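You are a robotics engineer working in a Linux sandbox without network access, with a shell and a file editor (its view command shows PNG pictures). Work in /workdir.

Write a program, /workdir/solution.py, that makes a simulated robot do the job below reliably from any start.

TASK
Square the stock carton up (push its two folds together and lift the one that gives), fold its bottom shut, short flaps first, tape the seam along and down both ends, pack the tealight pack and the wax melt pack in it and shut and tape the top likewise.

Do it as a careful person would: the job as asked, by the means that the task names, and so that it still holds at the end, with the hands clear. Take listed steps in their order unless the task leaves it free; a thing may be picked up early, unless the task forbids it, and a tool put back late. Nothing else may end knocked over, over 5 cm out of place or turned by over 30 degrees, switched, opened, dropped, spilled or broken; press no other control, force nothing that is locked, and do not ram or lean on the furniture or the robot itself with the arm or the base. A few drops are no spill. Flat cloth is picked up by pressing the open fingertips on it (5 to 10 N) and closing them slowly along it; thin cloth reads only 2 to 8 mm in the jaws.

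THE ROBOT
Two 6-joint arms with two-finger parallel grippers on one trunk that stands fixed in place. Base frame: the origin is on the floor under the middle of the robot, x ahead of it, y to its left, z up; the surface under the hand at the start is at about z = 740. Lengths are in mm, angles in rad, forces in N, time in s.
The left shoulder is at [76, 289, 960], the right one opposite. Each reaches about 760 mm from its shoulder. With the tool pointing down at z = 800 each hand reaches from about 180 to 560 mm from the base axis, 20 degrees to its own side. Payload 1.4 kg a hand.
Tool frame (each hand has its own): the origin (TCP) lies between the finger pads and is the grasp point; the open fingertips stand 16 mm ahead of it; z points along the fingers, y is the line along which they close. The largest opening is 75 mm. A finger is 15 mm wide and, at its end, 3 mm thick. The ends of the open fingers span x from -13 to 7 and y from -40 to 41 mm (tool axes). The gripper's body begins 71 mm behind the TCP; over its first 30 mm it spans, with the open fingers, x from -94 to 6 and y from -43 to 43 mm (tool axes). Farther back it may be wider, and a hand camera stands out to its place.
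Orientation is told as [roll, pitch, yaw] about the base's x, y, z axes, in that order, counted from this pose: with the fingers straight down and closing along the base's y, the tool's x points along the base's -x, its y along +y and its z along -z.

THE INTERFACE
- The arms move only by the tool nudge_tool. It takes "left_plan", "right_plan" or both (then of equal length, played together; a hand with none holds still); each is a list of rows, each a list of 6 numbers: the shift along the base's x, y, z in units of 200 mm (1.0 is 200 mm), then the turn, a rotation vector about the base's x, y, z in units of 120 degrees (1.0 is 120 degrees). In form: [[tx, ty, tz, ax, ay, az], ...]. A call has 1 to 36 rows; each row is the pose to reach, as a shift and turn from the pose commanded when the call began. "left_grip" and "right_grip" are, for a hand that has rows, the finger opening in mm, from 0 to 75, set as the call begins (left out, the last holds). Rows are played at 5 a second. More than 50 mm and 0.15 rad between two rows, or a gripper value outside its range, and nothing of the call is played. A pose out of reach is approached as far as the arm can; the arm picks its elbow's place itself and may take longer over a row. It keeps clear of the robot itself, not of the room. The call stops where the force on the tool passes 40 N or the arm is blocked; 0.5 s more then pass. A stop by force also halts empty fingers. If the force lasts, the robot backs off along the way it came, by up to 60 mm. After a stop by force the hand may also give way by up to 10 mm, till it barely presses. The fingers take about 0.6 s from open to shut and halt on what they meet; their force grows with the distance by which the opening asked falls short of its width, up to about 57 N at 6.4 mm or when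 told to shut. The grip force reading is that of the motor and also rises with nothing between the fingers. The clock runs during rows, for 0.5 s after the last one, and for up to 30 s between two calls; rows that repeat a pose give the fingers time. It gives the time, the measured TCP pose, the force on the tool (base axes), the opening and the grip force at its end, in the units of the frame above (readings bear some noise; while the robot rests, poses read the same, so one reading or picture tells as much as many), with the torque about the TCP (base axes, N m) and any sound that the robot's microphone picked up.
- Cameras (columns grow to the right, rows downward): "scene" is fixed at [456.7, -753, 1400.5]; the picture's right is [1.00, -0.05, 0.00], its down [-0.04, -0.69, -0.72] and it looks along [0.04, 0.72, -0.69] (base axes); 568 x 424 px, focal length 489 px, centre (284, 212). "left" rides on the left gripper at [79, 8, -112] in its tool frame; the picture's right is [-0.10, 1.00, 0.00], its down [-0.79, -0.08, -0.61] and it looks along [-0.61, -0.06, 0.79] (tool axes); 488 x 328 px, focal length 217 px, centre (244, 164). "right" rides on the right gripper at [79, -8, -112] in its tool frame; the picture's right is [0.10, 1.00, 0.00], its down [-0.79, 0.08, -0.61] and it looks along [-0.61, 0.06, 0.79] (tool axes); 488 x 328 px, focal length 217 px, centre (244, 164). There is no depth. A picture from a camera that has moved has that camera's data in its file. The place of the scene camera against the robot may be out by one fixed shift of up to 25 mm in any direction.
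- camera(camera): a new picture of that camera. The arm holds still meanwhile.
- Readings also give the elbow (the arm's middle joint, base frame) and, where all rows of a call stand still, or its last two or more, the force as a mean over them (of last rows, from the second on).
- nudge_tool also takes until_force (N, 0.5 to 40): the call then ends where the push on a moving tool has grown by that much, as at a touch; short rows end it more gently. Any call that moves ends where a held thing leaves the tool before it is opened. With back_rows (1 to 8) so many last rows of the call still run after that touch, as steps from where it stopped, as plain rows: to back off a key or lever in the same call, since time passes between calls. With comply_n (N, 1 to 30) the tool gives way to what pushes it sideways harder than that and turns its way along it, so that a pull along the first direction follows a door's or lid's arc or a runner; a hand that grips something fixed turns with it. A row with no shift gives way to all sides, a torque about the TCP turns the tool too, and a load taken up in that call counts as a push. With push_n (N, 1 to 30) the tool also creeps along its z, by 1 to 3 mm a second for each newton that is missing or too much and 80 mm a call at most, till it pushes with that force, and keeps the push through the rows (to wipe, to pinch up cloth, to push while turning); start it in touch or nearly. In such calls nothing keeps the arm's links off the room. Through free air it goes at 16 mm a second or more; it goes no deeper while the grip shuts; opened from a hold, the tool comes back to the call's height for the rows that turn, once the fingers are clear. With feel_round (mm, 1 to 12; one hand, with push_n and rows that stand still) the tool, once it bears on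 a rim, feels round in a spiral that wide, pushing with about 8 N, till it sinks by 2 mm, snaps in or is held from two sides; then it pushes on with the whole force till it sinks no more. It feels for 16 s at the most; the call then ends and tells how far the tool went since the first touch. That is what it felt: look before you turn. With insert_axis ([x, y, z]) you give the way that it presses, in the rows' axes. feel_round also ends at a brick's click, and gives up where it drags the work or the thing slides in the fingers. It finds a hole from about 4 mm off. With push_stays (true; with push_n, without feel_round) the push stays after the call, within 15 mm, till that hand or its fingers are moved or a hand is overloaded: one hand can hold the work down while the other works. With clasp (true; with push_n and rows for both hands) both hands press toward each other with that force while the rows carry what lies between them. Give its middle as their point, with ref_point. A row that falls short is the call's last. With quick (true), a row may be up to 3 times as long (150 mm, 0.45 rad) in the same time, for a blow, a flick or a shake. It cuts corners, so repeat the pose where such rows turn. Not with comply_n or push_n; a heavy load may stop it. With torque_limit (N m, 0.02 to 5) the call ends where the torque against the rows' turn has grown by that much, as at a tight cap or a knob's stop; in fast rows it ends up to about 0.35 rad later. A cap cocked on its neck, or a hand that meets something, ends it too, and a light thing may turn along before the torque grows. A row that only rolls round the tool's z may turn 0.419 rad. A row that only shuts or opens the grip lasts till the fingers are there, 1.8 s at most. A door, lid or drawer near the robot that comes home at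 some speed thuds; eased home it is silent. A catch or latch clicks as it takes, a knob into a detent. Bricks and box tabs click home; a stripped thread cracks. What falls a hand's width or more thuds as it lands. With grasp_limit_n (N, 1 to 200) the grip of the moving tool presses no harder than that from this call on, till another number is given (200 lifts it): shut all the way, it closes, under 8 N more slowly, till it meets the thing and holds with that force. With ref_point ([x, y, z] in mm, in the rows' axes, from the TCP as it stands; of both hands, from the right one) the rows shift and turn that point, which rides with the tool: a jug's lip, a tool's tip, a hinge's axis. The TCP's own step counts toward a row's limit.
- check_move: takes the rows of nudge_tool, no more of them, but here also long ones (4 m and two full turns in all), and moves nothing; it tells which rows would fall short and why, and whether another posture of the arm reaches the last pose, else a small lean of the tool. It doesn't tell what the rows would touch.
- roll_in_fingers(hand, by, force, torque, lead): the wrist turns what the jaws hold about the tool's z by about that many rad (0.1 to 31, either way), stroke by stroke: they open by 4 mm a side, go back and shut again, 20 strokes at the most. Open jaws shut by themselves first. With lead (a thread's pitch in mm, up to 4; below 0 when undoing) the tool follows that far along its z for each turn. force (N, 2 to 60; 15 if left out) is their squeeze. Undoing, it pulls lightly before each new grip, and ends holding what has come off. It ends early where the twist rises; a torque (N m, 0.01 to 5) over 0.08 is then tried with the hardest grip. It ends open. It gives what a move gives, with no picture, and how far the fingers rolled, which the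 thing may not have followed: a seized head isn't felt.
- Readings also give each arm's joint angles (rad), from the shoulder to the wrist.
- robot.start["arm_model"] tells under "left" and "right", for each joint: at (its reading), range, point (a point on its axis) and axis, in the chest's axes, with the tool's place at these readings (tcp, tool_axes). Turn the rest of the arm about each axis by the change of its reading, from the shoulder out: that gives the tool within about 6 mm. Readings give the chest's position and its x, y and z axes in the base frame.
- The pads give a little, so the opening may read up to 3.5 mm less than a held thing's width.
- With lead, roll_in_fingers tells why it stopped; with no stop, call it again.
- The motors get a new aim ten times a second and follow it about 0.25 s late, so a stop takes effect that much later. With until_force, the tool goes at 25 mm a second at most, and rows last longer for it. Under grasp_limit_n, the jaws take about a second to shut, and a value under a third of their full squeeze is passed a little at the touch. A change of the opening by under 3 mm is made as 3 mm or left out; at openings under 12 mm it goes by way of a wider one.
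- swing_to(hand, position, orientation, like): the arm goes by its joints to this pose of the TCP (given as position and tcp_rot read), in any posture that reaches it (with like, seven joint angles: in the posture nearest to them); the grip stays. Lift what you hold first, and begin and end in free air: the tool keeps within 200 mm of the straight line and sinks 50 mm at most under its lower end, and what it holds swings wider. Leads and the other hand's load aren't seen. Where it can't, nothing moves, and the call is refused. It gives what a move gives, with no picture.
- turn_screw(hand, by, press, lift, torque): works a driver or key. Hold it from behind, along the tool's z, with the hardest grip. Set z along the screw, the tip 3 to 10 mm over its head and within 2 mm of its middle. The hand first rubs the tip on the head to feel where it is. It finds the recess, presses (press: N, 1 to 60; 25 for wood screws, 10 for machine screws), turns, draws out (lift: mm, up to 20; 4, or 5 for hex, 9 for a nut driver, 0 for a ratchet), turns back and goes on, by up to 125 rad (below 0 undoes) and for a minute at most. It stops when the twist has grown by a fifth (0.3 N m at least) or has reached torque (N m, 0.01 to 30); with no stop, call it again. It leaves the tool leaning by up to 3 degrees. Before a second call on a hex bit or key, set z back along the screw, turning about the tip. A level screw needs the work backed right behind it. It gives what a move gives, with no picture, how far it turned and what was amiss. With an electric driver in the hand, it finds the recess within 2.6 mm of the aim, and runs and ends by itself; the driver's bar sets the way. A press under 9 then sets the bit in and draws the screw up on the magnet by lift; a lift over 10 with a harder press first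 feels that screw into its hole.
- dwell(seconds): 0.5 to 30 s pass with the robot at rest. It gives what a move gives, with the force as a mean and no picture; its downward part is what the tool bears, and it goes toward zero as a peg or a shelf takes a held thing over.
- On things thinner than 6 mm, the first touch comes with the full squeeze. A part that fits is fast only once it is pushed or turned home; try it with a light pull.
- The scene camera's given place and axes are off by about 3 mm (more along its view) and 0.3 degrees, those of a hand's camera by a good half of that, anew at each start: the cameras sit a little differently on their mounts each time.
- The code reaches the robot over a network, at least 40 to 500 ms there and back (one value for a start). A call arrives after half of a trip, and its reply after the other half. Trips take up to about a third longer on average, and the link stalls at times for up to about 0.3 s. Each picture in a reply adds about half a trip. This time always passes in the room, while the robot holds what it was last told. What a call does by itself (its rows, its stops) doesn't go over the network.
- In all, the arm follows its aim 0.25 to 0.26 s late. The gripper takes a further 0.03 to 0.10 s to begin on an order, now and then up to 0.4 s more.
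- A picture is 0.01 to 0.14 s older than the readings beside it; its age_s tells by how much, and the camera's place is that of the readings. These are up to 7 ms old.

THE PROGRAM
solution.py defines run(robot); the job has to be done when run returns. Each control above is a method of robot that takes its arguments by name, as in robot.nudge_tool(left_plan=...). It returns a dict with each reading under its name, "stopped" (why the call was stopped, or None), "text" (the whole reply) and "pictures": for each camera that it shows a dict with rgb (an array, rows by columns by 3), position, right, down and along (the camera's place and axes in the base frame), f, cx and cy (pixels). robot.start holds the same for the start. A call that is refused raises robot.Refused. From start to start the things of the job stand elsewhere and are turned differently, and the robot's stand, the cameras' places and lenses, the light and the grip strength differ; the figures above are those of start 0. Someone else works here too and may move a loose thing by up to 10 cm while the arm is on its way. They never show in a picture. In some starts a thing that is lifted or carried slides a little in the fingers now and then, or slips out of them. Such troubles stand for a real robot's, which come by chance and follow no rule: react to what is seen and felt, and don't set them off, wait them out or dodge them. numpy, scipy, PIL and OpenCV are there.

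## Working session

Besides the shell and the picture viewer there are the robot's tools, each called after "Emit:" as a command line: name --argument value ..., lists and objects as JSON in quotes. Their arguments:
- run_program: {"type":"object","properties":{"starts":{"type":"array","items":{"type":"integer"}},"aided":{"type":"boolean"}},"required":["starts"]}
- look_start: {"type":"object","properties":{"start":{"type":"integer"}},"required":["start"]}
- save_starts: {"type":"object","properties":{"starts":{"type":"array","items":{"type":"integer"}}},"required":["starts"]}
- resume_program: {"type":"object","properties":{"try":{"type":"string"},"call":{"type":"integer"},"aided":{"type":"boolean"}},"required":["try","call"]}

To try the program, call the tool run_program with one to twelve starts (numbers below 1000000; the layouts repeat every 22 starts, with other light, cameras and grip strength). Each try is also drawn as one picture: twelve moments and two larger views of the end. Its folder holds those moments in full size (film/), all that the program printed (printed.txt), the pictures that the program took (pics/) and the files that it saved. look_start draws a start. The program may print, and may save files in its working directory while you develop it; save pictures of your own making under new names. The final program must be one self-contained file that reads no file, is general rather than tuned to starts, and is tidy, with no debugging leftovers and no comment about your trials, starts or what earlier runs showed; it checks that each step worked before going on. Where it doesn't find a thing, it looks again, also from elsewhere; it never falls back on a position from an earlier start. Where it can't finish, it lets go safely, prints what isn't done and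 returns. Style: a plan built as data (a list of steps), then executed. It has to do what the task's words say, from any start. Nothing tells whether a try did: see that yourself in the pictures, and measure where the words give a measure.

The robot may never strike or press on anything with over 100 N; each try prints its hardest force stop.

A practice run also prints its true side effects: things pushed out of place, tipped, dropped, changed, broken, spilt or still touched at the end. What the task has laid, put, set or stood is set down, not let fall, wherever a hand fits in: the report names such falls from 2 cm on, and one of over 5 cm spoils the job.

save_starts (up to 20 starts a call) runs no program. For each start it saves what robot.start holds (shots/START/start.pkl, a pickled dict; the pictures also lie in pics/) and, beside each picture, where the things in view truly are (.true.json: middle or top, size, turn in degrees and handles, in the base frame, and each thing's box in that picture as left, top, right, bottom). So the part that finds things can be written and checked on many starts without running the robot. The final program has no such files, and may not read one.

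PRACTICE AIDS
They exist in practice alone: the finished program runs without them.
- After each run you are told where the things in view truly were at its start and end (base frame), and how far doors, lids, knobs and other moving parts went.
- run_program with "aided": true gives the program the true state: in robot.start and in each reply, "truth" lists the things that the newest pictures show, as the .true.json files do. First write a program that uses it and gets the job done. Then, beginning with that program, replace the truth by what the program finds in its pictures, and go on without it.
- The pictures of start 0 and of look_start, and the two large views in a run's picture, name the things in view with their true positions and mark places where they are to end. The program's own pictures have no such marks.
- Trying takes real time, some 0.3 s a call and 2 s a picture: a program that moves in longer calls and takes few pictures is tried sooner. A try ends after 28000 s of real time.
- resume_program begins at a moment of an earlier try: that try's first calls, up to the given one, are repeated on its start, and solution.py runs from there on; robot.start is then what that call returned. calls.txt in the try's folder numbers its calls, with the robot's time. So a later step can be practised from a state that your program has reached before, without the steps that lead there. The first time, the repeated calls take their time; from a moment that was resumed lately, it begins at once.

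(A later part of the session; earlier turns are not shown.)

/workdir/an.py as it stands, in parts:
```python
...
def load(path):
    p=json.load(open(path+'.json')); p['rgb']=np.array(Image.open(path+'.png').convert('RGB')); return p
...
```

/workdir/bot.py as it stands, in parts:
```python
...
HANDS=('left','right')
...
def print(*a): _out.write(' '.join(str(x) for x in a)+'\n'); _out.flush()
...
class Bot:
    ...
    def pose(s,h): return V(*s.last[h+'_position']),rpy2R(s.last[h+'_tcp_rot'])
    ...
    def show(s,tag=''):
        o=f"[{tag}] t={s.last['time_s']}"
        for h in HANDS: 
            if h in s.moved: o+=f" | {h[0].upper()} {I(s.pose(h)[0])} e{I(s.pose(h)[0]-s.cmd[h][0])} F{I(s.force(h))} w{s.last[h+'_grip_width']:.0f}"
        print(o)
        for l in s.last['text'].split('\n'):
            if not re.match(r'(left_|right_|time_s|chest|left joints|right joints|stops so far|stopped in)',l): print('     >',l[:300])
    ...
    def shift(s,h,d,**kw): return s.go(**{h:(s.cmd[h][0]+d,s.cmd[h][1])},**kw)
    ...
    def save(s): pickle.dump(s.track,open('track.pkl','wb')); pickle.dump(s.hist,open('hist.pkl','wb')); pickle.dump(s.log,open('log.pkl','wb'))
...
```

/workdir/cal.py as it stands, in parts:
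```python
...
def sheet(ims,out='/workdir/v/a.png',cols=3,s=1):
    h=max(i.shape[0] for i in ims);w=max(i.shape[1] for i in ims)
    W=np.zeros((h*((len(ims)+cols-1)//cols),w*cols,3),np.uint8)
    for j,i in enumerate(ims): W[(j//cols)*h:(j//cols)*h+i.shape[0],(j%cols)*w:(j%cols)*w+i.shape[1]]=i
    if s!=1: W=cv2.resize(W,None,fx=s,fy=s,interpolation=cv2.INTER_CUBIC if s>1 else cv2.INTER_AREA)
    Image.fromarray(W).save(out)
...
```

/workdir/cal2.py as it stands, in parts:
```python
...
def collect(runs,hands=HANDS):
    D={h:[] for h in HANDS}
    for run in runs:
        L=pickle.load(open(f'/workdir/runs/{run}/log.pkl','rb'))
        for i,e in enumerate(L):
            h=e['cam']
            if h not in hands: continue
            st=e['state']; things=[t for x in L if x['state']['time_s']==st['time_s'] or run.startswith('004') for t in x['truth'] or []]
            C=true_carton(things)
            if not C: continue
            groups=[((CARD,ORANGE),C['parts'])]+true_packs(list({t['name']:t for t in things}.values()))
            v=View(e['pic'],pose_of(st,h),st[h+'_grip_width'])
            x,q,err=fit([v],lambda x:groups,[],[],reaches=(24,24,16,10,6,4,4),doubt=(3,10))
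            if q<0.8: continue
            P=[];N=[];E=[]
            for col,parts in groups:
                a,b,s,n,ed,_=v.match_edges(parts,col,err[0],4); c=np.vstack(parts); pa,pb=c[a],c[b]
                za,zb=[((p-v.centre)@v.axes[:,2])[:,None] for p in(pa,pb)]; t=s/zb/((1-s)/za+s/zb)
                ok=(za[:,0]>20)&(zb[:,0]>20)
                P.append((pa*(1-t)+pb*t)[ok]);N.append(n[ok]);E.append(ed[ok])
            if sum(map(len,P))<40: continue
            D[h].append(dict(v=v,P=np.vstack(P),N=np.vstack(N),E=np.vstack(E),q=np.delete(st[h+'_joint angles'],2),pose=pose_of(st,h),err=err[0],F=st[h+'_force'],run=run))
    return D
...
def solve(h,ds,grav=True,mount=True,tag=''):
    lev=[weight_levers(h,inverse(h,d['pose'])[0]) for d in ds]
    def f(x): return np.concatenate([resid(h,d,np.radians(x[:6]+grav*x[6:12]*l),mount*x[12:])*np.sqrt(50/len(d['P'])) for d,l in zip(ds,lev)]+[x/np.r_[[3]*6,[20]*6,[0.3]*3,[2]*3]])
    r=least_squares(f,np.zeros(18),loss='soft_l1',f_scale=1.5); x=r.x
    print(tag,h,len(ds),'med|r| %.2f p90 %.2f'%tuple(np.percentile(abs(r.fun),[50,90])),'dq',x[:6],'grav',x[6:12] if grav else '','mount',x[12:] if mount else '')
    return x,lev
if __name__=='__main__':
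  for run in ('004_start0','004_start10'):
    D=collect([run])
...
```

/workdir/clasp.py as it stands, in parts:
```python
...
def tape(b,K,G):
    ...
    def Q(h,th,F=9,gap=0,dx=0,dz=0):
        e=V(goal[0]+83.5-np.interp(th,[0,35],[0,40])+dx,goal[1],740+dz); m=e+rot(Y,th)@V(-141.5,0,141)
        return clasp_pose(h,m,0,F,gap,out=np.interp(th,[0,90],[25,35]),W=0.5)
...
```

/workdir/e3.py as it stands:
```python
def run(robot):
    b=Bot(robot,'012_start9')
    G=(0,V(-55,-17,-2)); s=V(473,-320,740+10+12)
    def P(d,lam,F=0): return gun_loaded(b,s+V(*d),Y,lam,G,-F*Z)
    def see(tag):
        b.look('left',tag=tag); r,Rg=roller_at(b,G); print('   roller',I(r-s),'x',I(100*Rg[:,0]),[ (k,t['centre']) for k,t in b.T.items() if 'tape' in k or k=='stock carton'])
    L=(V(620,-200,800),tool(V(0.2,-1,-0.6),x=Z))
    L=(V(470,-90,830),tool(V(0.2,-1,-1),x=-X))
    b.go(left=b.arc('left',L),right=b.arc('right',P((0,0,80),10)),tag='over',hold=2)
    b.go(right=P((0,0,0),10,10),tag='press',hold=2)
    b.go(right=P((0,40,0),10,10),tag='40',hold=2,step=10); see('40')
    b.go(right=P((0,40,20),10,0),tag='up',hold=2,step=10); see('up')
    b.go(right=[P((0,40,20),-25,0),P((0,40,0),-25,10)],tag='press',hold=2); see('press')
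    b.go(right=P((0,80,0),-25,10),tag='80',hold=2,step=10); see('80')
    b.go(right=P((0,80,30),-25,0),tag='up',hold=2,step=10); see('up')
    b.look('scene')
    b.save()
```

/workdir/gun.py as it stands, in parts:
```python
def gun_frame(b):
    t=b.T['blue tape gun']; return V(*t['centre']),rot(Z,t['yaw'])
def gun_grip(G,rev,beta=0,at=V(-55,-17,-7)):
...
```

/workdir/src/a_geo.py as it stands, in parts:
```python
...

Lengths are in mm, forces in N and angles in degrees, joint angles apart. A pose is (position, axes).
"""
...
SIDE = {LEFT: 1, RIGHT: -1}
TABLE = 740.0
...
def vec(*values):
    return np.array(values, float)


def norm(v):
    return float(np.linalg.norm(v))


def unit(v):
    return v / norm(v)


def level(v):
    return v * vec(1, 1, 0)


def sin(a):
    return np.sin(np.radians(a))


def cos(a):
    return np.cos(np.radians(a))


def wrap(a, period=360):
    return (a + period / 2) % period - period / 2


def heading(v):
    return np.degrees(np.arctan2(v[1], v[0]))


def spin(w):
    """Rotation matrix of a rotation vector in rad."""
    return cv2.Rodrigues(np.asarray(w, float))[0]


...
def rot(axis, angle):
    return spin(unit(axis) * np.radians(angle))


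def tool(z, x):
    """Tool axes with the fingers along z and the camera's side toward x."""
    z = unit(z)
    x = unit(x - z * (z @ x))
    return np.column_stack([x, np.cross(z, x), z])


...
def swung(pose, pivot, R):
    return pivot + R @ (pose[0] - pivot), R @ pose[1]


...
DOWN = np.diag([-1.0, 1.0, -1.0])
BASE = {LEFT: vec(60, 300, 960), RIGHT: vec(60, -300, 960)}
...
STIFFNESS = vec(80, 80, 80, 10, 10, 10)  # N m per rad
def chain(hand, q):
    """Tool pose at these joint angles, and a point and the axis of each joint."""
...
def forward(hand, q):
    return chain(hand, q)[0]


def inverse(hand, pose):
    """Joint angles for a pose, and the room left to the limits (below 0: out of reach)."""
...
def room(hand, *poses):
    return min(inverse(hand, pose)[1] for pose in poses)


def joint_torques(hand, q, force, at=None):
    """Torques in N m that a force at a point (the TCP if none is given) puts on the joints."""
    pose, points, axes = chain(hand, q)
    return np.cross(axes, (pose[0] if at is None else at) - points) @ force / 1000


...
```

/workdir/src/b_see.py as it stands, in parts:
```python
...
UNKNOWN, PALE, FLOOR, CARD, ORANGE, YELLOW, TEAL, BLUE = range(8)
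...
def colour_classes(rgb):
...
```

View /workdir/v/a.png

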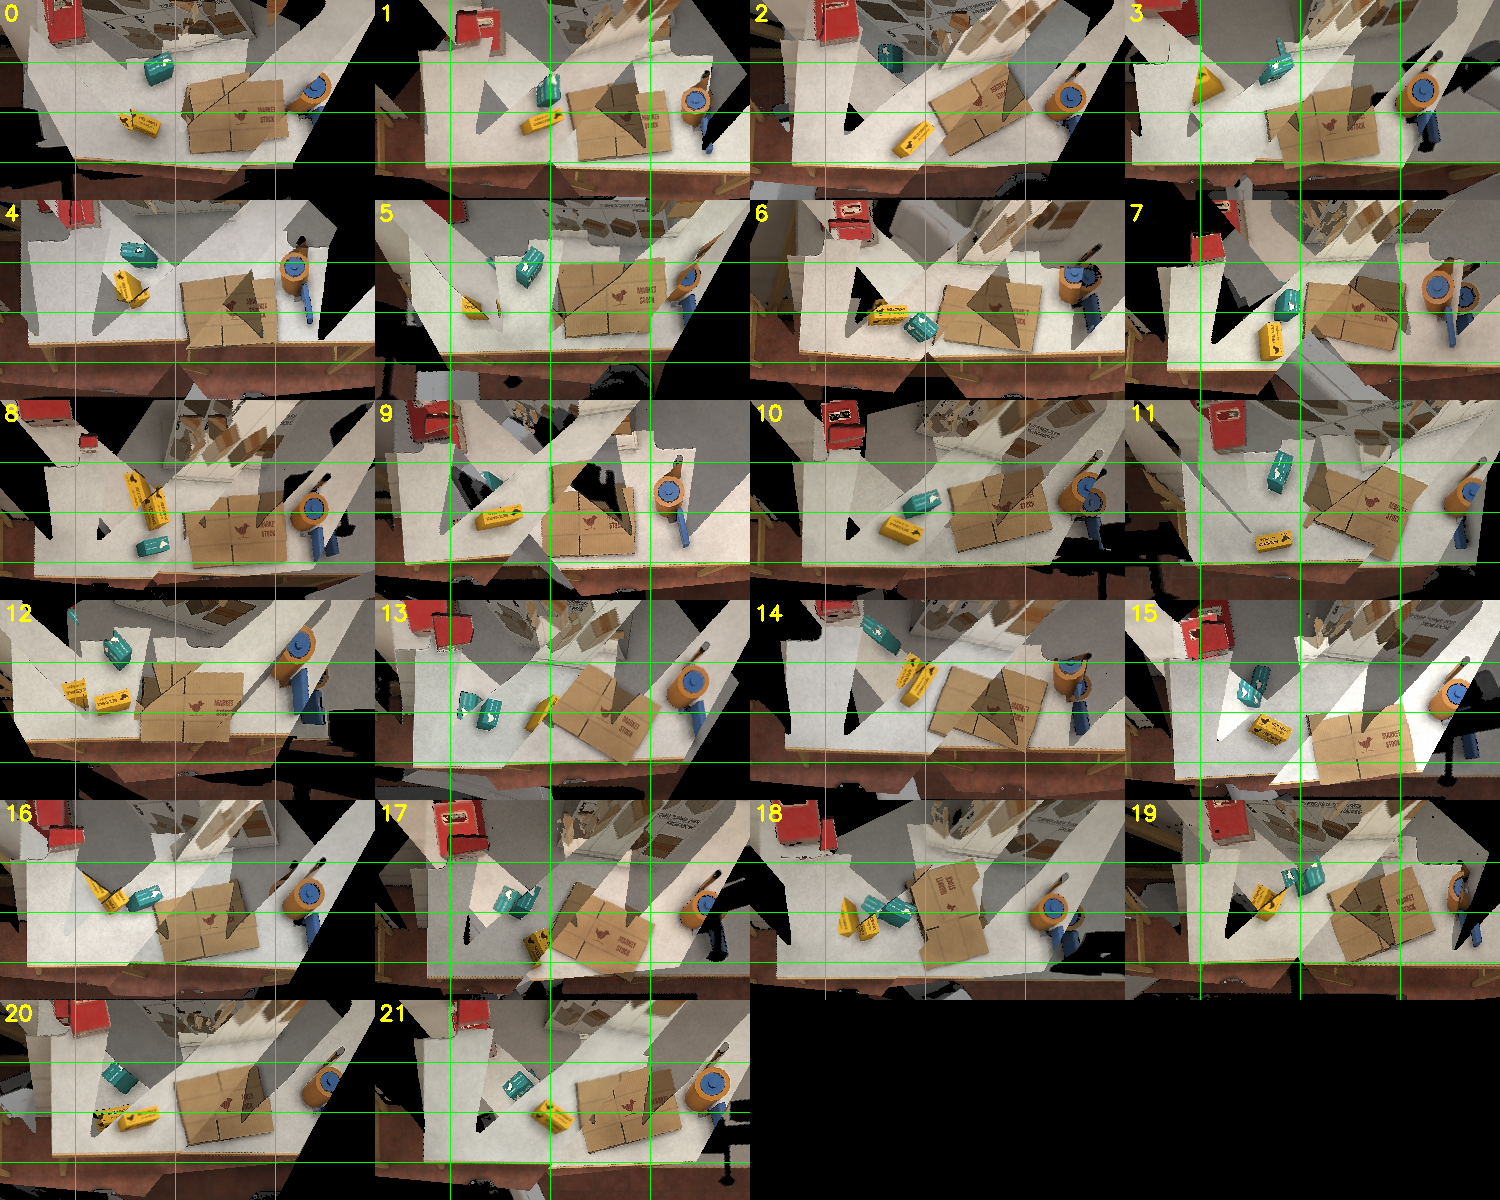

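```bash
cd /workdir
python3 - <<'E'
from cal import *
ims=[]
for run in ('004_start0','012_start9','013_start9','035_start9','045_start9'):
    try: L=pickle.load(open(f'/workdir/runs/{run}/log.pkl','rb'))
    except: continue
    for i,e in enumerate(L):
        g=[t for t in e['truth'] or [] if 'gun' in t['name']]
        if g and e['cam']!='scene':
            b=g[0]['box']; a=(b[2]-b[0])*(b[3]-b[1])
            im=np.array(e['pic']['rgb']).copy(); cv2.putText(im,f'{run[:3]} {i}',(4,20),0,0.6,(0,255,0),2); ims.append((run,a,im))
sel=[]
for run,k in (('004_start0',3),('012_start9',3),('013_start9',1),('045_start9',2)):
    sel+=[im for r,a,im in sorted([x for x in ims if x[0]==run],key=lambda x:-x[1])[:k]]
sheet(sel,cols=3)
E
```

```text
Traceback (most recent call last):
  File "<stdin>", line 9, in <module>
KeyError: 'box'
```

View /workdir/v/a.png

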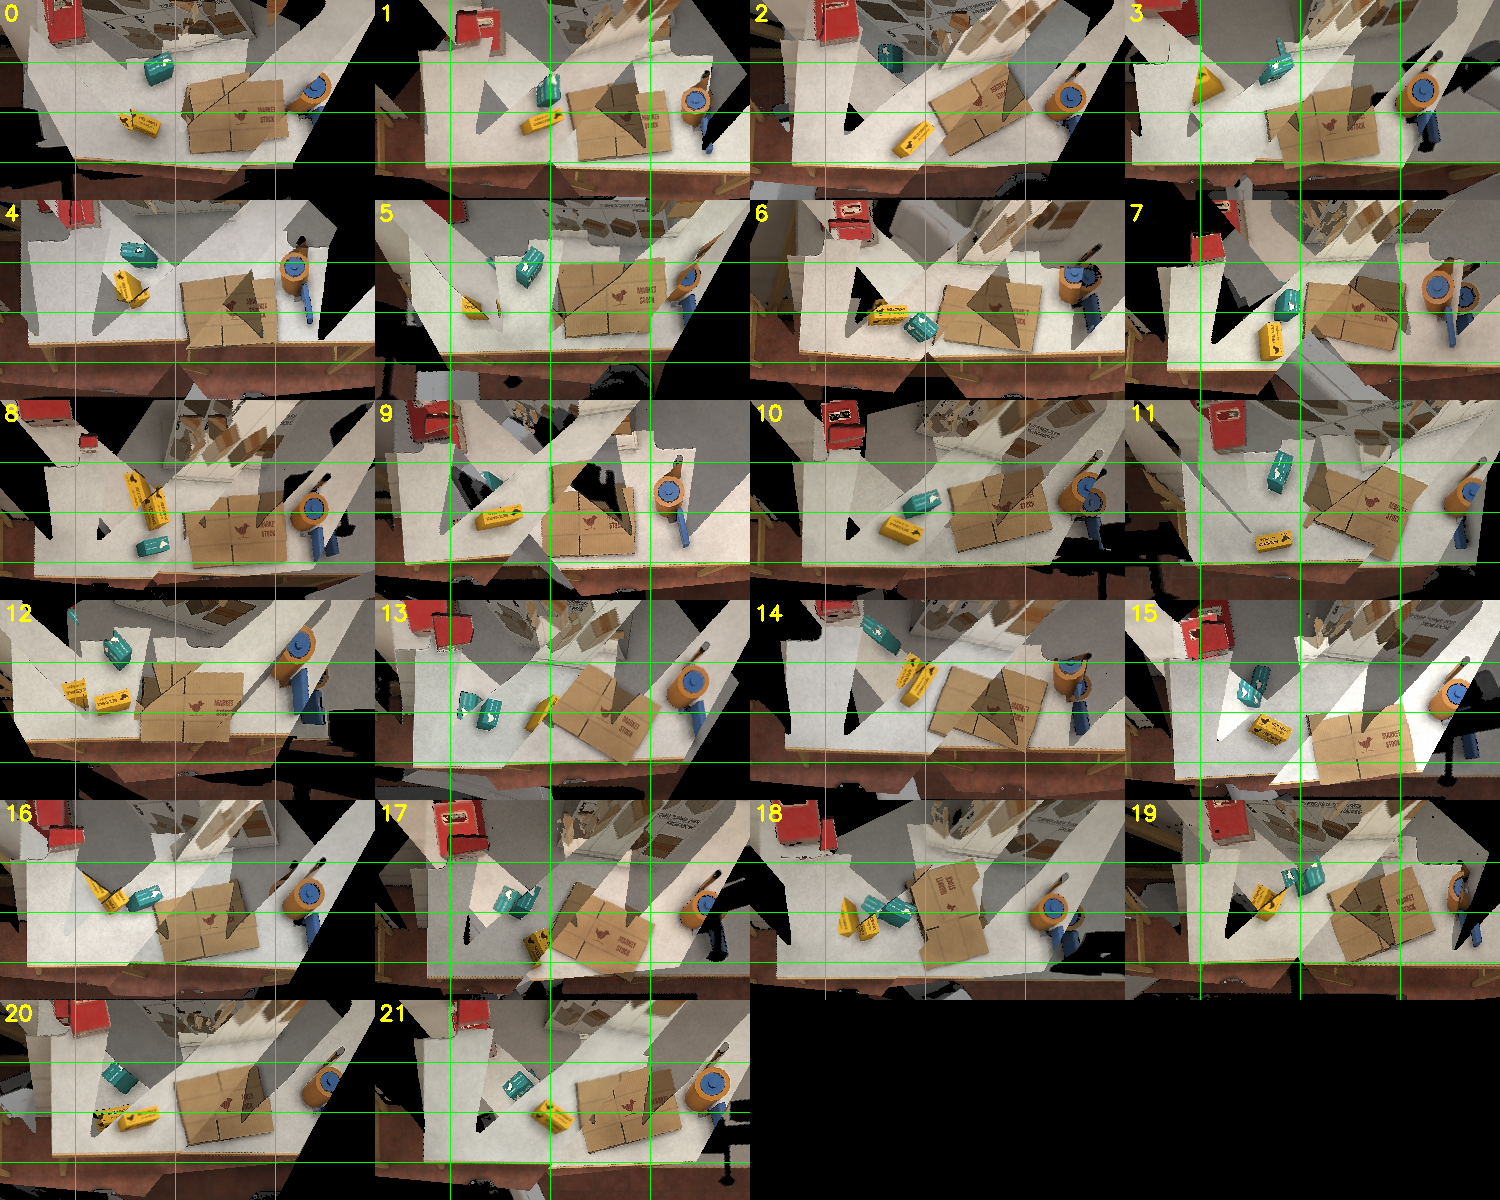

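```bash
cd /workdir && rm v/a.png; python3 - <<'E'
from cal import *
ims=[]
for run in ('004_start0','012_start9','013_start9','035_start9','045_start9'):
    try: L=pickle.load(open(f'/workdir/runs/{run}/log.pkl','rb'))
    except: continue
    for i,e in enumerate(L):
        if e['cam']!='scene':
            a=(colour_classes(np.float32(e['pic']['rgb']))==BLUE).sum()
            im=np.array(e['pic']['rgb']).copy(); cv2.putText(im,f'{run[:3]} {i}',(4,20),0,0.6,(0,255,0),2); ims.append((run,a,im))
sel=[]
for run,k in (('004_start0',3),('012_start9',3),('013_start9',1),('045_start9',2)):
    sel+=[im for r,a,im in sorted([x for x in ims if x[0]==run],key=lambda x:-x[1])[:k]]
sheet(sel,cols=3); print(len(sel))
E
```

```text
9
```

View /workdir/v/a.png

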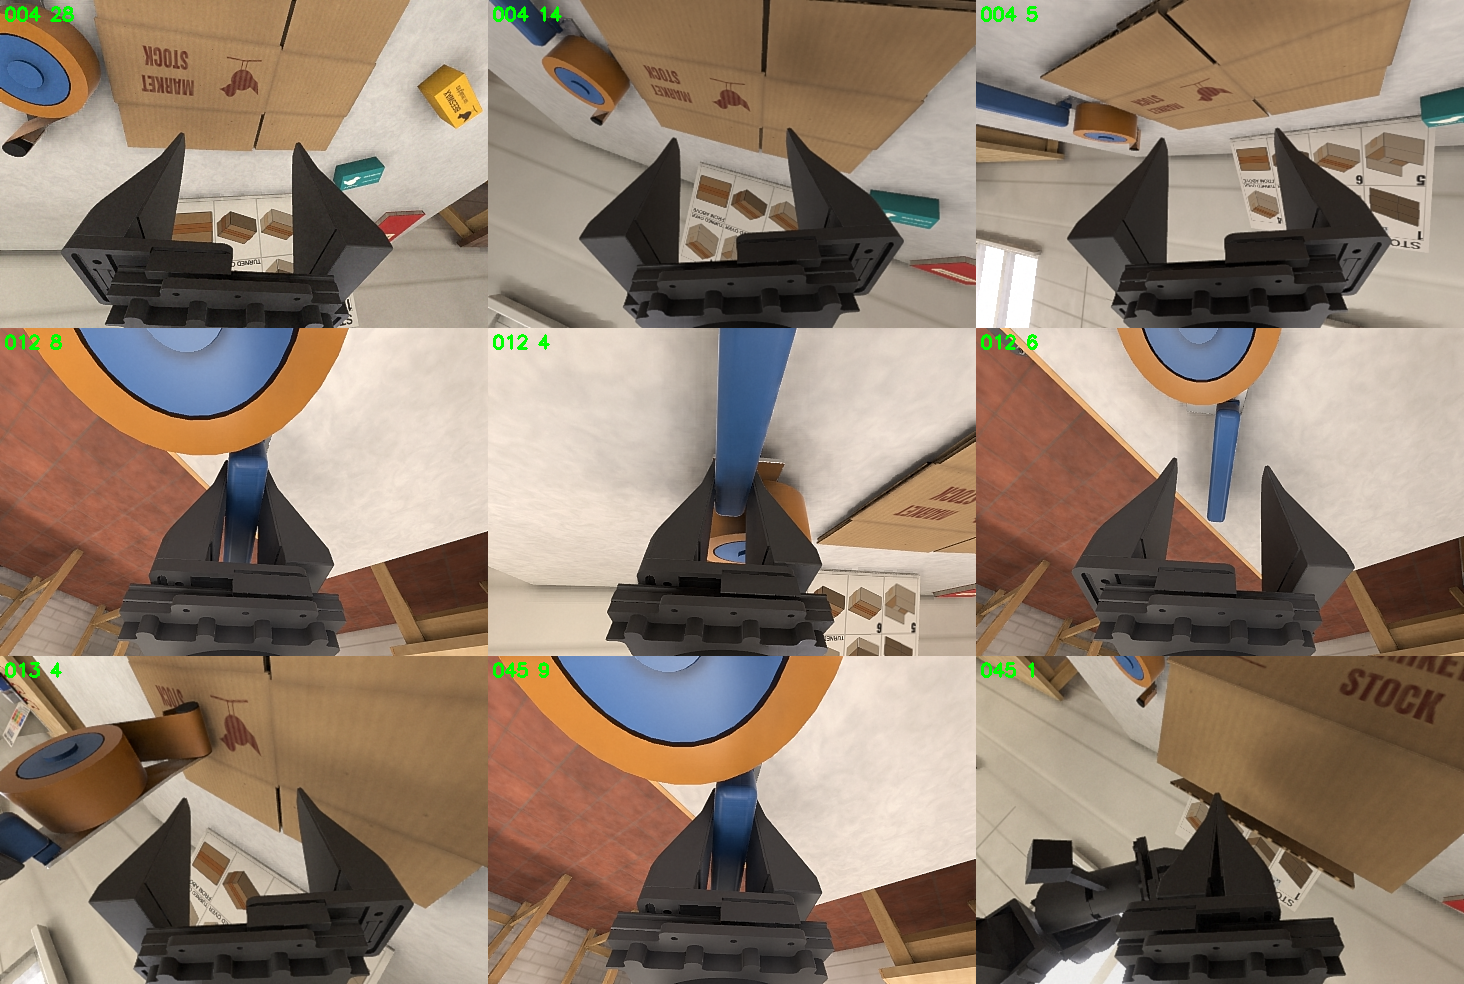

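```bash
cd /workdir && cat >> src/a_geo.py <<'E'


def pushing(hand, pose, force, at=None, weight=0.0, weight_at=None):
    """The aim at which the soft joints, held at pose, give this force and bear this weight."""
    q = inverse(hand, pose)[0]
    torques = joint_torques(hand, q, force, at) + joint_torques(hand, q, weight * Z, weight_at)
    return forward(hand, q + torques / STIFFNESS)


def within_reach(hand, pose, margin=0.08):
    """The pose, leant away from the arm's base about the fingertips as far as the reach needs."""
    tip = pose[0] + 16 * pose[1][:, 2]
    axis = np.cross(tip - BASE[hand], Z)
    leant = [swung(pose, tip, rot(axis, angle)) for angle in range(0, 42, 2)]
    return next((p for p in leant if room(hand, p) > margin), pose)


def leaning(hand, along, inward, outward):
    """Tool axes: fingers down and closing along a line, tipped toward the other hand and away from the robot."""
    away = np.cross(along, Z)
    return rot(away, -SIDE[hand] * inward) @ tool(away * sin(outward) - Z * cos(outward), -away)


def watching(hand, target, offset, roll=0.0):
    """Pose whose camera, at target + offset, has the target in the clear part of its picture."""
    R = rot(np.cross(offset, Z), 24) @ tool(-offset, level(offset))
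    R = rot(offset, roll) @ R
    return within_reach(hand, (target + offset - R @ vec(79, 0, -112), R))
E
cat > src/b_see.py <<'E'


# ---------------------------------------------------------------- seeing

HIDDEN, DARK, PALE, FLOOR, CARD, ORANGE, YELLOW, TEAL, BLUE = range(9)
CORNERS = np.array(list(itertools.product((-1, 1), repeat=3)), float)
FINGER = [(5, 16, 3), (-7, 16, 3), (-92, -65, 26), (-92, -78, 26), (7, -78, 26)]  # x, z, thickness
CALIBRATION_SPREAD = np.tile([0.7, 0.5, 0.6, 1.5, 2.0, 2.5, 2.0, 2.0, 2.0], 2)   # joints, then the camera's mount
GOOD_FIT = 0.7


def block(centre, a, b, c):
    """Corners of a block with these half edges."""
    return centre + CORNERS @ np.array([a, b, c])


def chroma(rgb):
    """Log ratios red to green and green to blue, and the brightness, all against the table's white."""
    image = cv2.GaussianBlur(rgb, (0, 0), 0.8) + 4
    red, green, blue = np.log(image).transpose(2, 0, 1)
    a, b, light = red - green, green - blue, image[..., 1]
    white = (abs(a - 0.04) < 0.07) & (abs(b - 0.06) < 0.08) & (light > 0.6 * np.percentile(light, 98))
    if white.sum() < 1000:
        return a - 0.04, b - 0.06, light / 200
    return a - np.median(a[white]), b - np.median(b[white]), light / np.percentile(light[white], 70)


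def colour_classes(a, b, light):
    classes = np.full(a.shape, DARK, np.uint8)
    classes[(abs(a) < 0.15) & (abs(b) < 0.17) & (light > 0.42)] = PALE
    classes[(a > 0.2) & (b < 0.8 * a)] = FLOOR
    classes[(a > 0.08) & (b > 0.15) & (b >= 0.8 * a)] = CARD
    classes[(a > 0.33) & (b > 0.55)] = ORANGE
    classes[(a > 0.05) & (b > 0.6) & (b > 2.7 * a)] = YELLOW
    classes[(a < -0.25) & (abs(b) < 0.17)] = TEAL
    classes[(a < -0.15) & (b < -0.17)] = BLUE
    return classes


class View:
    """A hand camera's picture, sorted into colour classes, and where it was taken from."""

    def __init__(self, hand, picture, read_pose, opening, calibration):
        self.hand, self.rgb = hand, np.asarray(picture["rgb"], np.float32)
        self.focal, self.middle = picture["f"], vec(picture["cx"], picture["cy"]) - 0.5
        self.joints = inverse(hand, read_pose)[0]
        self.mount = read_pose[1].T @ (vec(*picture["position"]) - read_pose[0])
        self.mount_axes = read_pose[1].T @ np.column_stack([picture["right"], picture["down"], picture["along"]])
        self.place(calibration)
        a, b, self.light = chroma(self.rgb)
        self.warmth, self.classes = a + b, colour_classes(a, b, self.light)
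        own = [np.array([(x, s * (opening / 2 + k * t), z) for x, z, t in FINGER for k in (0, 1)]) for s in (-1, 1)]
        own.append(block(vec(-44, 0, -86), 50 * X, 43 * Y, 15 * Z))
        fingers = cv2.dilate(self.outline([part @ self.pose[1].T + self.pose[0] for part in own]), np.ones((5, 5)))
        self.classes[(fingers > 0) & (self.classes <= PALE)] = HIDDEN

    def place(self, calibration):
        """Sets the camera's place from the arm's joint offsets (degrees) and the shift of its mount."""
        self.pose, points, axes = chain(self.hand, self.joints + np.radians(calibration[:6]))
        p, R = self.pose
        self.centre, self.axes, self.wrist = p + R @ (self.mount + calibration[6:]), R @ self.mount_axes, points[-1]
        levers = np.block([[axes.T, np.zeros((3, 3))], [np.radians(np.cross(axes, self.wrist - points)).T, R]])
        self.levers = np.hstack([levers * (self.hand == hand) for hand in HANDS])

    def project(self, points, error=None):
        """Pixels of points; error is the camera's turn about the wrist (degrees) and its shift."""
        if error is not None:
            points = (points - self.wrist - error[3:]) @ spin(np.radians(error[:3])) + self.wrist
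        local = (points - self.centre) @ self.axes
        return self.middle + self.focal * local[..., :2] / np.maximum(local[..., 2:], 5)

    def outline(self, parts, error=None):
        mask = np.zeros(self.rgb.shape[:2], np.uint8)
        for part in parts:
            hull = cv2.convexHull(np.round(self.project(part, error) * 8).astype(np.int32))
            cv2.fillConvexPoly(mask, hull, 1, shift=3)
        return mask

    @staticmethod
    def sample(image, pixels, how=cv2.INTER_NEAREST):
        return cv2.remap(image, pixels.astype(np.float32), None, how, borderValue=0)

    def evidence(self, own, ground):
        """1 where a pixel has a thing's colour, -1 where it has that of the ground, else 0."""
        return np.isin(self.classes, own).astype(np.float32) - np.isin(self.classes, ground)

    def match_edges(self, own, ground, parts, error, reach):
        """Pairs points on the outline of convex parts with the nearest edge between their colours and the ground.

        Gives the points (as two corners and a share), their normals, the edges' pixels and how many points show.
        """
        corners = self.project(np.vstack(parts), error)
        pairs, share, start = [], [], 0
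        for part in parts:
            hull = start + cv2.convexHull(corners[start:start + len(part)].astype(np.float32), returnPoints=False)[:, 0]
            for pair in zip(hull, np.roll(hull, -1)):
                n = min(round(norm(corners[pair[1]] - corners[pair[0]]) / 5), 80)
                pairs += [pair] * n
                share += [(k + 0.5) / n for k in range(n)]
            start += len(part)
        pairs, share = np.array(pairs or [(0, 1)]), np.array(share or [0.5])[:, None]
        sides = corners[pairs[:, 1]] - corners[pairs[:, 0]]
        points = corners[pairs[:, 0]] + share * sides
        normals = sides[:, ::-1] * vec(1, -1) / (np.linalg.norm(sides, axis=1, keepdims=True) + 1e-9)

        def across(image, middles, steps, how=cv2.INTER_NEAREST):
            return self.sample(image, middles[:, None] + normals[:, None] * steps[:, None], how)

        outer = ~across(self.outline(parts, error), points, vec(2, 4)).any(1)
        shows = outer & (across(self.classes, points, vec(-3, 3)) > DARK).all(1)
        classes = across(self.classes, points, np.arange(-reach - 4, reach + 5))
        inside, outside, n = np.isin(classes, own), np.isin(classes, ground), 2 * reach + 1
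        score = sum(inside[:, k:k + n] * 1.0 + outside[:, 8 - k:8 - k + n] for k in range(4))
        best = np.argmax(score - 1.5 * abs(np.arange(n) - reach) / reach, 1)
        found = outer & (score[np.arange(len(best)), best] >= 6)
        rough = points + normals * (best - reach)[:, None]
        profile = across(self.rgb, rough, np.arange(-3, 4), cv2.INTER_LINEAR)
        contrast = profile[:, :1] - profile[:, -1:]
        mix = ((profile - profile[:, -1:]) * contrast).sum(2) / ((contrast ** 2).sum(2) + 1)
        edges = rough + normals * (np.clip(mix, 0, 1).sum(1, keepdims=True) - 3.5)
        return pairs[found], share[found], normals[found], edges[found], (shows | found).sum()


def fit(views, model, guess, spread, calibrate=False, reaches=(24, 16, 10, 6, 4, 4)):
    """Fits model(values) -> [(own colours, ground colours, convex parts)] to the outlines in the views.

    Gives the values, followed by corrections to the arms' calibration if asked for,
    and the share of the outline that agrees with the pictures.
    """
    n = len(guess)
    spread = np.r_[spread, CALIBRATION_SPREAD if calibrate else []]
    m = len(spread)
    spread = np.r_[spread, np.tile(np.repeat([0.5, 1.5], 3), len(views))]
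    prior = np.r_[guess, np.zeros(len(spread) - n)]

    def error(x, k):
        return x[m + 6 * k:m + 6 * k + 6] + (views[k].levers @ x[n:m] if calibrate else 0)

    def misfit(x):
        corners = [np.vstack(group[2]) for group in model(x[:n])]
        out = []
        for k, index, (pairs, share, normals, edges, _) in matches:
            ends = views[k].project(corners[index], error(x, k))[pairs]
            out.append(((ends[:, 0] * (1 - share) + ends[:, 1] * share - edges) * normals).sum(1))
        return np.concatenate(out)

    x = prior
    for reach in reaches:
        matches = [(k, index, view.match_edges(*group, error(x, k), reach))
                   for k, view in enumerate(views) for index, group in enumerate(model(x[:n]))]
        r = misfit(x)
        slopes = np.column_stack([(misfit(x + 0.01 * change) - r) / 0.01 for change in np.diag(spread)])
        step, scale = np.zeros(len(x)), reach / 4
        for _ in range(6):
            weighted = slopes.T / (1 + ((r + slopes @ step) / scale) ** 2) / (2 * scale) ** 2
            step = -np.linalg.solve(weighted @ slopes + np.eye(len(x)), weighted @ r + (x - prior) / spread)
        x = x + step * spread
    return x[:m], (abs(misfit(x)) < 2).sum() / max(sum(match[2][-1] for match in matches), 15)


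def search(views, model, rest, period, pitch):
    """The few likeliest values [x, y, yaw, *rest] of a model, anywhere on the table."""
    places = np.array([(x, y, 0) for x in np.arange(220, 860, pitch) for y in np.arange(-780, 560, pitch)], float)
    images = [[view.evidence(*group[:2]) for view in views] for group in model(np.r_[0, 0, 0, rest])]
    best = []
    for yaw in np.arange(-period / 2, period / 2, 15):
        score = np.zeros(len(places))
        for (_, _, parts), evidence in zip(model(np.r_[0, 0, yaw, rest]), images):
            points = np.vstack([0.75 * part + 0.25 * part.mean(0) for part in parts])
            points = places[:, None] + points[::1 + 2 * (len(points) > 40)]
            score += sum(view.sample(image, view.project(points)).mean(1) for view, image in zip(views, evidence))
        best.append((score.max(), np.r_[places[score.argmax(), :2], yaw, rest]))
    return [values for _, values in sorted(best, key=lambda entry: -entry[0])[:4]]


def locate(views, model, guess, spread, period=180, pitch=20, calibrate=False):
    """Fits a model near the guess (x is None: no guess), or wherever it fits best; gives values and agreement."""
    fits = [] if guess[0] is None else [fit(views, model, guess, spread, calibrate)]
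    if not fits or fits[0][1] < 0.8:
        fits += [fit(views, model, start, spread, calibrate) for start in search(views, model, guess[3:], period, pitch)]
    return max(fits, key=lambda result: result[1])
E
cat > src/c_things.py <<'E'


# ---------------------------------------------------------------- the things

GROUND = (PALE, FLOOR)
CARD_THICK, FLAP = 3.5, 80.0
HALF_LONG, HALF_WIDE = 110.0, 80.0     # inside
SHORT_HINGE, LONG_HINGE = 47.0, 51.0   # from the carton's middle
OPEN, SHUT = (0, 0, 0, 0), (90, 90, 90, 90)
FLAT = 88.0                            # the skew of the flat carton


def carton_parts(skew, upper, lower):
    """Walls and flaps with x along the carton, y across it and z toward the upper flaps.

    Flap angles count inward from open, in the order +x, -x, +y, -y.
    """
    wide, out, t = vec(sin(skew), cos(skew), 0), vec(cos(skew), -sin(skew), 0), CARD_THICK / 2
    walls = [(s * HALF_LONG * X, s * out, HALF_WIDE * wide, SHORT_HINGE) for s in (1, -1)]
    walls += [(s * HALF_WIDE * wide, s * Y, HALF_LONG * X, LONG_HINGE) for s in (1, -1)]
    parts = []
    for (inner, outward, along, hinge), *angles in zip(walls, upper, lower):
        parts.append(block(inner + t * outward, along, t * outward, hinge * Z))
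        for end, angle in zip((Z, -Z), angles):
            a, b = cos(angle) * end - sin(angle) * outward, sin(angle) * end + cos(angle) * outward
            parts.append(block(inner + hinge * end + FLAP / 2 * a + t * b, 0.985 * along, FLAP / 2 * a, t * b))
    return parts


class Carton:
    """The carton on the table, standing or lying with its upper flaps toward the robot.

    At yaw 0 it runs from right to left; its upper flaps then come as left, right, near, far.
    """

    def __init__(self, values, standing, lower):
        self.values, self.standing, self.lower = np.array(values, float), standing, lower
        self.yaw, self.skew, self.flaps = self.values[2], self.values[3], self.values[4:]
        self.along = rot(Z, self.yaw) @ Y
        self.away = np.cross(self.along, Z)
        up = Z if standing else -self.away
        axes = np.column_stack([self.along, np.cross(up, self.along), up])
        parts = np.array(carton_parts(self.skew, self.flaps, lower)) @ axes.T
        base = parts if standing else parts[::3]
        self.centre = vec(*self.values[:2], TABLE - base[..., 2].min())
        self.parts = list(parts + self.centre)
        self.top = self.centre + (LONG_HINGE + CARD_THICK) * Z

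    def model(self, values):
        return [((CARD, ORANGE), GROUND, Carton(values, self.standing, self.lower).parts)]

    def changed(self, place=None, yaw=None, skew=None, flaps=None, standing=None, lower=None):
        """The carton as it should be after a step."""
        def pick(new, old):
            return old if new is None else new
        values = np.r_[pick(place, self.centre)[:2], pick(yaw, self.yaw), pick(skew, self.skew), pick(flaps, self.flaps)]
        return Carton(values, pick(standing, self.standing), pick(lower, self.lower))


def read_flaps(views, carton):
    """The upper flaps' angles that best fill the carton's outline; flaps that don't show keep theirs."""
    evidence = [view.evidence((CARD, ORANGE), GROUND) for view in views]
    flaps = carton.flaps.copy()

    def score(index, angle):
        parts = carton.changed(flaps=np.where(np.arange(4) == index, angle, flaps)).parts
        return sum(image[view.outline(parts) > 0].sum() for view, image in zip(views, evidence))

    for index in (2, 3, 0, 1):
        flaps[index] = max([flaps[index], *range(-15, 91, 15)],
                           key=lambda angle: score(index, angle) - 6 * abs(angle - carton.flaps[index]))
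    return flaps


def find_carton(views, expected):
    """The carton as the views show it, and how well it agrees with them."""
    spread = vec(30, 30, 15, 1 if expected.skew > 80 else 8, *[8 if expected.standing else 1] * 4)
    values, agreement = locate(views, expected.model, expected.values, spread)
    if expected.standing:
        values[4:] = read_flaps(views, Carton(values, True, expected.lower))
        values, agreement = fit(views, expected.model, values, spread, reaches=(12, 8, 4, 4))
    return Carton(values, expected.standing, expected.lower), agreement


def slot_darkness(views, carton):
    """How dark the flat carton is where the slots of its upper layer lie if it is the way round that it is given."""
    spots = np.array([[carton.centre + (30 + a) * carton.along + f * carton.away + 4 * Z for a in np.arange(-8, 9.0)]
                      for f in (-115, -100, -85, -70, 70, 85, 100, 115)])
    dips = []
    for view in views:
        pixels = view.project(spots)
        light, classes = view.sample(view.light, pixels, cv2.INTER_LINEAR), view.sample(view.classes, pixels)
        dips += [1 - row.min() / row.max() for row, kinds in zip(light, classes) if kinds[0] == kinds[-1] == CARD]
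    return np.mean(dips or [0])


def find_table_edge(views):
    """How far ahead of the robot the table's near edge lies."""
    xs = np.arange(170, 520, 4.0)
    spots = np.array([[(x, y, TABLE) for y in np.arange(-450, 450, 10.0)] for x in xs])
    classes = np.hstack([view.sample(view.classes, view.project(spots)) for view in views])
    balance = (classes == FLOOR).sum(1) - (classes == PALE).sum(1).astype(float)
    return xs[np.argmax(np.cumsum(balance))]


def tape_on(views, spots, sideways, facing):
    """Which of these spots, on a face of the carton, are warmer in colour than the card to both sides of them."""
    samples = spots[:, None] + sideways * vec(-52, -9, 9, 52)[:, None]
    taped = np.zeros(len(spots), bool)
    for view in views:
        if unit(view.centre - spots.mean(0)) @ facing > 0.15:
            warmth = view.sample(view.warmth, view.project(samples))
            taped |= warmth[:, 1:3].min(1) > warmth[:, ::3].max(1) + 0.2
    return taped


def tape_cover(views, carton):
    """The taped share of the seam and of the stretch down each end."""
    seam = carton.top + np.linspace(-100, 100, 21)[:, None] * carton.along
    shares = [tape_on(views, seam, carton.away, Z).mean()]
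    for side in (1, -1):
        end = carton.top + side * (HALF_LONG + CARD_THICK) * carton.along - np.linspace(12, 40, 8)[:, None] * Z
        shares.append(tape_on(views, end, carton.away, side * carton.along).mean())
    return shares


class Pack:
    """A pack by its colour and size; its x runs along it."""

    def __init__(self, name, colour, size):
        self.name, self.colour, self.size = name, colour, vec(*size)
        self.centre, self.axis, self.floor = None, None, TABLE

    def parts(self, values):
        return [block(vec(*values[:2], self.floor + self.size[2] / 2), *(rot(Z, values[2]) * self.size / 2).T)]

    def model(self, values):
        return [((self.colour,), (PALE, FLOOR, CARD), self.parts(values))]

    def find(self, views):
        guess = [None] * 3 if self.centre is None else [*self.centre[:2], heading(self.axis)]
        values, agreement = locate(views, self.model, guess, vec(30, 30, 30), pitch=15)
        if agreement > 0.55:
            self.centre, self.axis = vec(*values[:2], self.floor + self.size[2] / 2), rot(Z, values[2]) @ X
        return agreement > 0.55

    def distance(self, point):
        """How far a point lies from the pack, seen from above."""
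        offset = point - self.centre
        beyond = abs(vec(offset @ self.axis, offset @ np.cross(Z, self.axis))) - self.size[:2] / 2
        return norm(np.maximum(beyond, 0))


# The tape gun lies on its side: x runs from the handle to the roller, z across the tape.
GUN_MIDDLE, GUN_WEIGHT, HANDLE_WIDTH = TABLE + 29, 3.9, 20.0
ROLLER, ROLLER_RADIUS = vec(141.5, -50.5, 0), 12.0
GUN_GRIP, GUN_MASS = vec(-55, -17, -7), vec(15, -17, -7)
RING = np.array([(cos(a), sin(a), 0) for a in range(0, 360, 18)])
ROLL = np.vstack([vec(37.5, 8, z) + 54.5 * RING for z in (-25, 25)])
HANDLE = block(vec(-93, -17, 0), 59 * X, 9.5 * Y, 15 * Z)


def gun_lying(values):
    return vec(*values[:2], GUN_MIDDLE), rot(Z, values[2])


def gun_model(values):
    p, R = gun_lying(values)
    return [((ORANGE,), GROUND, [ROLL @ R.T + p]), ((BLUE,), GROUND, [HANDLE @ R.T + p])]
E
cat > cal.py <<'E'
import pickle,glob,json,sys
exec(''.join(open('/workdir/src/'+f).read() for f in('a_geo.py','b_see.py','c_things.py')))
exec(open('/workdir/src/y_truth.py').read())
from PIL import Image
np.set_printoptions(precision=1,suppress=True,linewidth=200)
def pose_of(st,h): return vec(*st[h+'_position']),Rotation.from_euler('xyz',st[h+'_tcp_rot']).as_matrix()@DOWN
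def draw(v,groups,err=None,col=(0,255,0),im=None):
    im=np.clip(v.rgb,0,255).astype(np.uint8).copy() if im is None else im
    for g in groups:
        cs,_=cv2.findContours(v.outline(g[-1],err),cv2.RETR_LIST,cv2.CHAIN_APPROX_NONE); cv2.drawContours(im,cs,-1,col,1)
    return im
def sheet(ims,out='/workdir/v/a.png',cols=3,s=1):
    h=max(i.shape[0] for i in ims);w=max(i.shape[1] for i in ims)
    W=np.zeros((h*((len(ims)+cols-1)//cols),w*cols,3),np.uint8)
    for j,i in enumerate(ims): W[(j//cols)*h:(j//cols)*h+i.shape[0],(j%cols)*w:(j%cols)*w+i.shape[1]]=i
    if s!=1: W=cv2.resize(W,None,fx=s,fy=s,interpolation=cv2.INTER_CUBIC if s>1 else cv2.INTER_AREA)
    Image.fromarray(W).save(out)
PAL=np.array([(0,0,0),(60,60,60),(230,230,230),(120,30,30),(170,130,80),(255,120,0),(255,255,0),(0,170,170),(0,0,255)],np.uint8)
E
cat > src/y_truth.py <<'E'

def true_carton(things):
    T={t['name'].replace('stock carton ',''):t for t in things}
    al=[T[n]['now'] for n in('left wall','right wall') if n in T]+[180-T[n]['now'] for n in('back wall',) if n in T]
    a=al[0] if al else 88; up=[T.get(f'{k} top flap',{}).get('now') for k in('right','left','front','back')]; lo=[T.get(f'{k} bottom flap',{}).get('now') for k in('right','left','front','back')]
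    parts=carton_parts(a-90,[x or 0 for x in up],[x or 0 for x in lo]); P=[];Q=[]
    for i,k in enumerate(('right','left','front','back')):
        for j,nm in enumerate(('stock carton' if k=='front' else k+' wall',k+' top flap',k+' bottom flap')):
            if nm in T: P.append(parts[3*i+j].mean(0));Q.append(T[nm]['centre'])
    if len(P)<3: return None
    P=np.array(P);Q=np.array(Q,float)
    if np.linalg.svd(P-P.mean(0))[1][1]<30: return None
    R=Rotation.align_vectors(Q-Q.mean(0),P-P.mean(0))[0].as_matrix(); c=Q.mean(0)-R@P.mean(0)
    return dict(c=c,R=R,a=a,up=up,lo=lo,parts=[p@R.T+c for p in parts],err=np.abs(P@R.T+c-Q).max(),yaw=wrap(heading(R[:,0])+90))
E
cat > /tmp/c1.py <<'E'
import sys; sys.path.insert(0,'/workdir')
from cal import *
import time
ims=[]
for run in ('004_start0','004_start10'):
    L=pickle.load(open(f'/workdir/runs/{run}/log.pkl','rb'))
    things=[t for e in L for t in e['truth']]; C=true_carton(things); T={t['name']:t for t in things}
    allv=[View(e['cam'],e['pic'],pose_of(e['state'],e['cam']),e['state'][e['cam']+'_grip_width'],np.zeros(9)) for e in L if e['cam']!='scene']
    views=allv[::4]; t0=time.time()
    flat=Carton([0,0,0,FLAT,0,0,0,0],False,OPEN)
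    x,q=locate(views,flat.model,[None,0,0,FLAT,0,0,0,0],vec(30,30,15,1,1,1,1,1),calibrate=True)
    print(x,q,'true',C['c'],C['yaw'],time.time()-t0,len(views))
    for v in allv: v.place(x[8:].reshape(2,9)[HANDS.index(v.hand)])
    c=Carton(x[:8],False,OPEN); print(c.centre,'slots',slot_darkness(views,c),slot_darkness(views,c.changed(yaw=c.yaw+180)),'edge',find_table_edge(views))
    for p in (Pack('tealight pack',YELLOW,(125,46,40)),Pack('wax melt pack',TEAL,(95,54,36))):
        t0=time.time(); print(p.find(views),p.centre,heading(p.axis),T[p.name]['centre'],T[p.name]['yaw'],time.time()-t0)
    g=T['blue tape gun']; print(locate(views,gun_model,[None]*3,vec(30,30,15),360,15),g['centre'],g['yaw'])
    p,R=gun_lying([*g['centre'][:2],g['yaw']])
    def gm(x):
        roll=np.vstack([vec(x[0],x[1],z)+x[2]*RING for z in x[3:5]]); h=block(vec((x[5]+x[6])/2,x[7],x[9]),(x[6]-x[5])/2*X,x[8]*Y,x[10]*Z)
        return [((ORANGE,),GROUND,[roll@R.T+p]),((BLUE,),GROUND,[h@R.T+p])]
    print(fit(allv,gm,vec(37.5,8,54.5,-25,25,-152,-34,-17,9.5,0,15),np.ones(11)*5))
E
python3 /tmp/c1.py
```

```text
[ 501.  -226.5    8.8   88.1    0.7   -0.2   -0.4   -0.9   -0.5    0.2    0.2    0.3   -1.3    4.3    0.2    0.9   -0.4   -0.9    0.2    0.5   -0.7   -1.5   -1.5   -0.3    1.1    1.6] 0.926923076923077 true [ 498.4 -224.6  746.5] 8.386860243287543 1.693603754043579 8
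[ 501.  -226.5  746.1] slots 0.565739 0.030962417 edge 290.0
True [433.9 137.5 760. ] -107.98409449767868 [432.0, 136.0, 760.0] -108.0 0.43630170822143555
True [639.   91.1 758. ] -61.120324206377035 [639.0, 92.0, 758.0] 118.0 0.3868880271911621
(array([ 510.4, -495.6,   11. ]), np.float64(0.3938356164383562)) [502.0, -491.0, 769.0] 10.0
(array([  37.8,    7.3,   53. ,  -23.3,   25.9, -150.8,  -21.8,  -19.1,    9.3,    1.4,   14.8]), np.float64(0.4865497076023392))
[ 517.8 -272.8   12.5   89.     0.6    0.8    0.3    0.7   -0.     0.4   -0.    -0.4    1.2    1.1   -0.5    0.4   -0.     0.1    0.1    0.    -1.2   -1.3    1.    -0.4   -0.4   -0. ] 0.9702602230483272 true [ 513.3 -279.2  746.5] 12.08416496684282 1.5247445106506348 8
[ 517.8 -272.8  744.9] slots 0.5534846 0.033795223 edge 290.0
True [417.1 133.4 760. ] 67.70630327616645 [418.0, 133.0, 760.0] 67.0 0.411029577255249
True [521.5  61.3 758. ] -71.98023015503165 [519.0, 56.0, 758.0] 108.0 0.4072079658508301
(array([ 508. , -583.9,   11.5]), np.float64(0.5469387755102041)) [502.0, -591.0, 769.0] 10.0
(array([  42.1,   13.8,   54.2,  -25.4,   22.5, -146.8,  -18.6,  -13.1,    9.7,   -0.7,   14.5]), np.float64(0.5392953929539296))
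```

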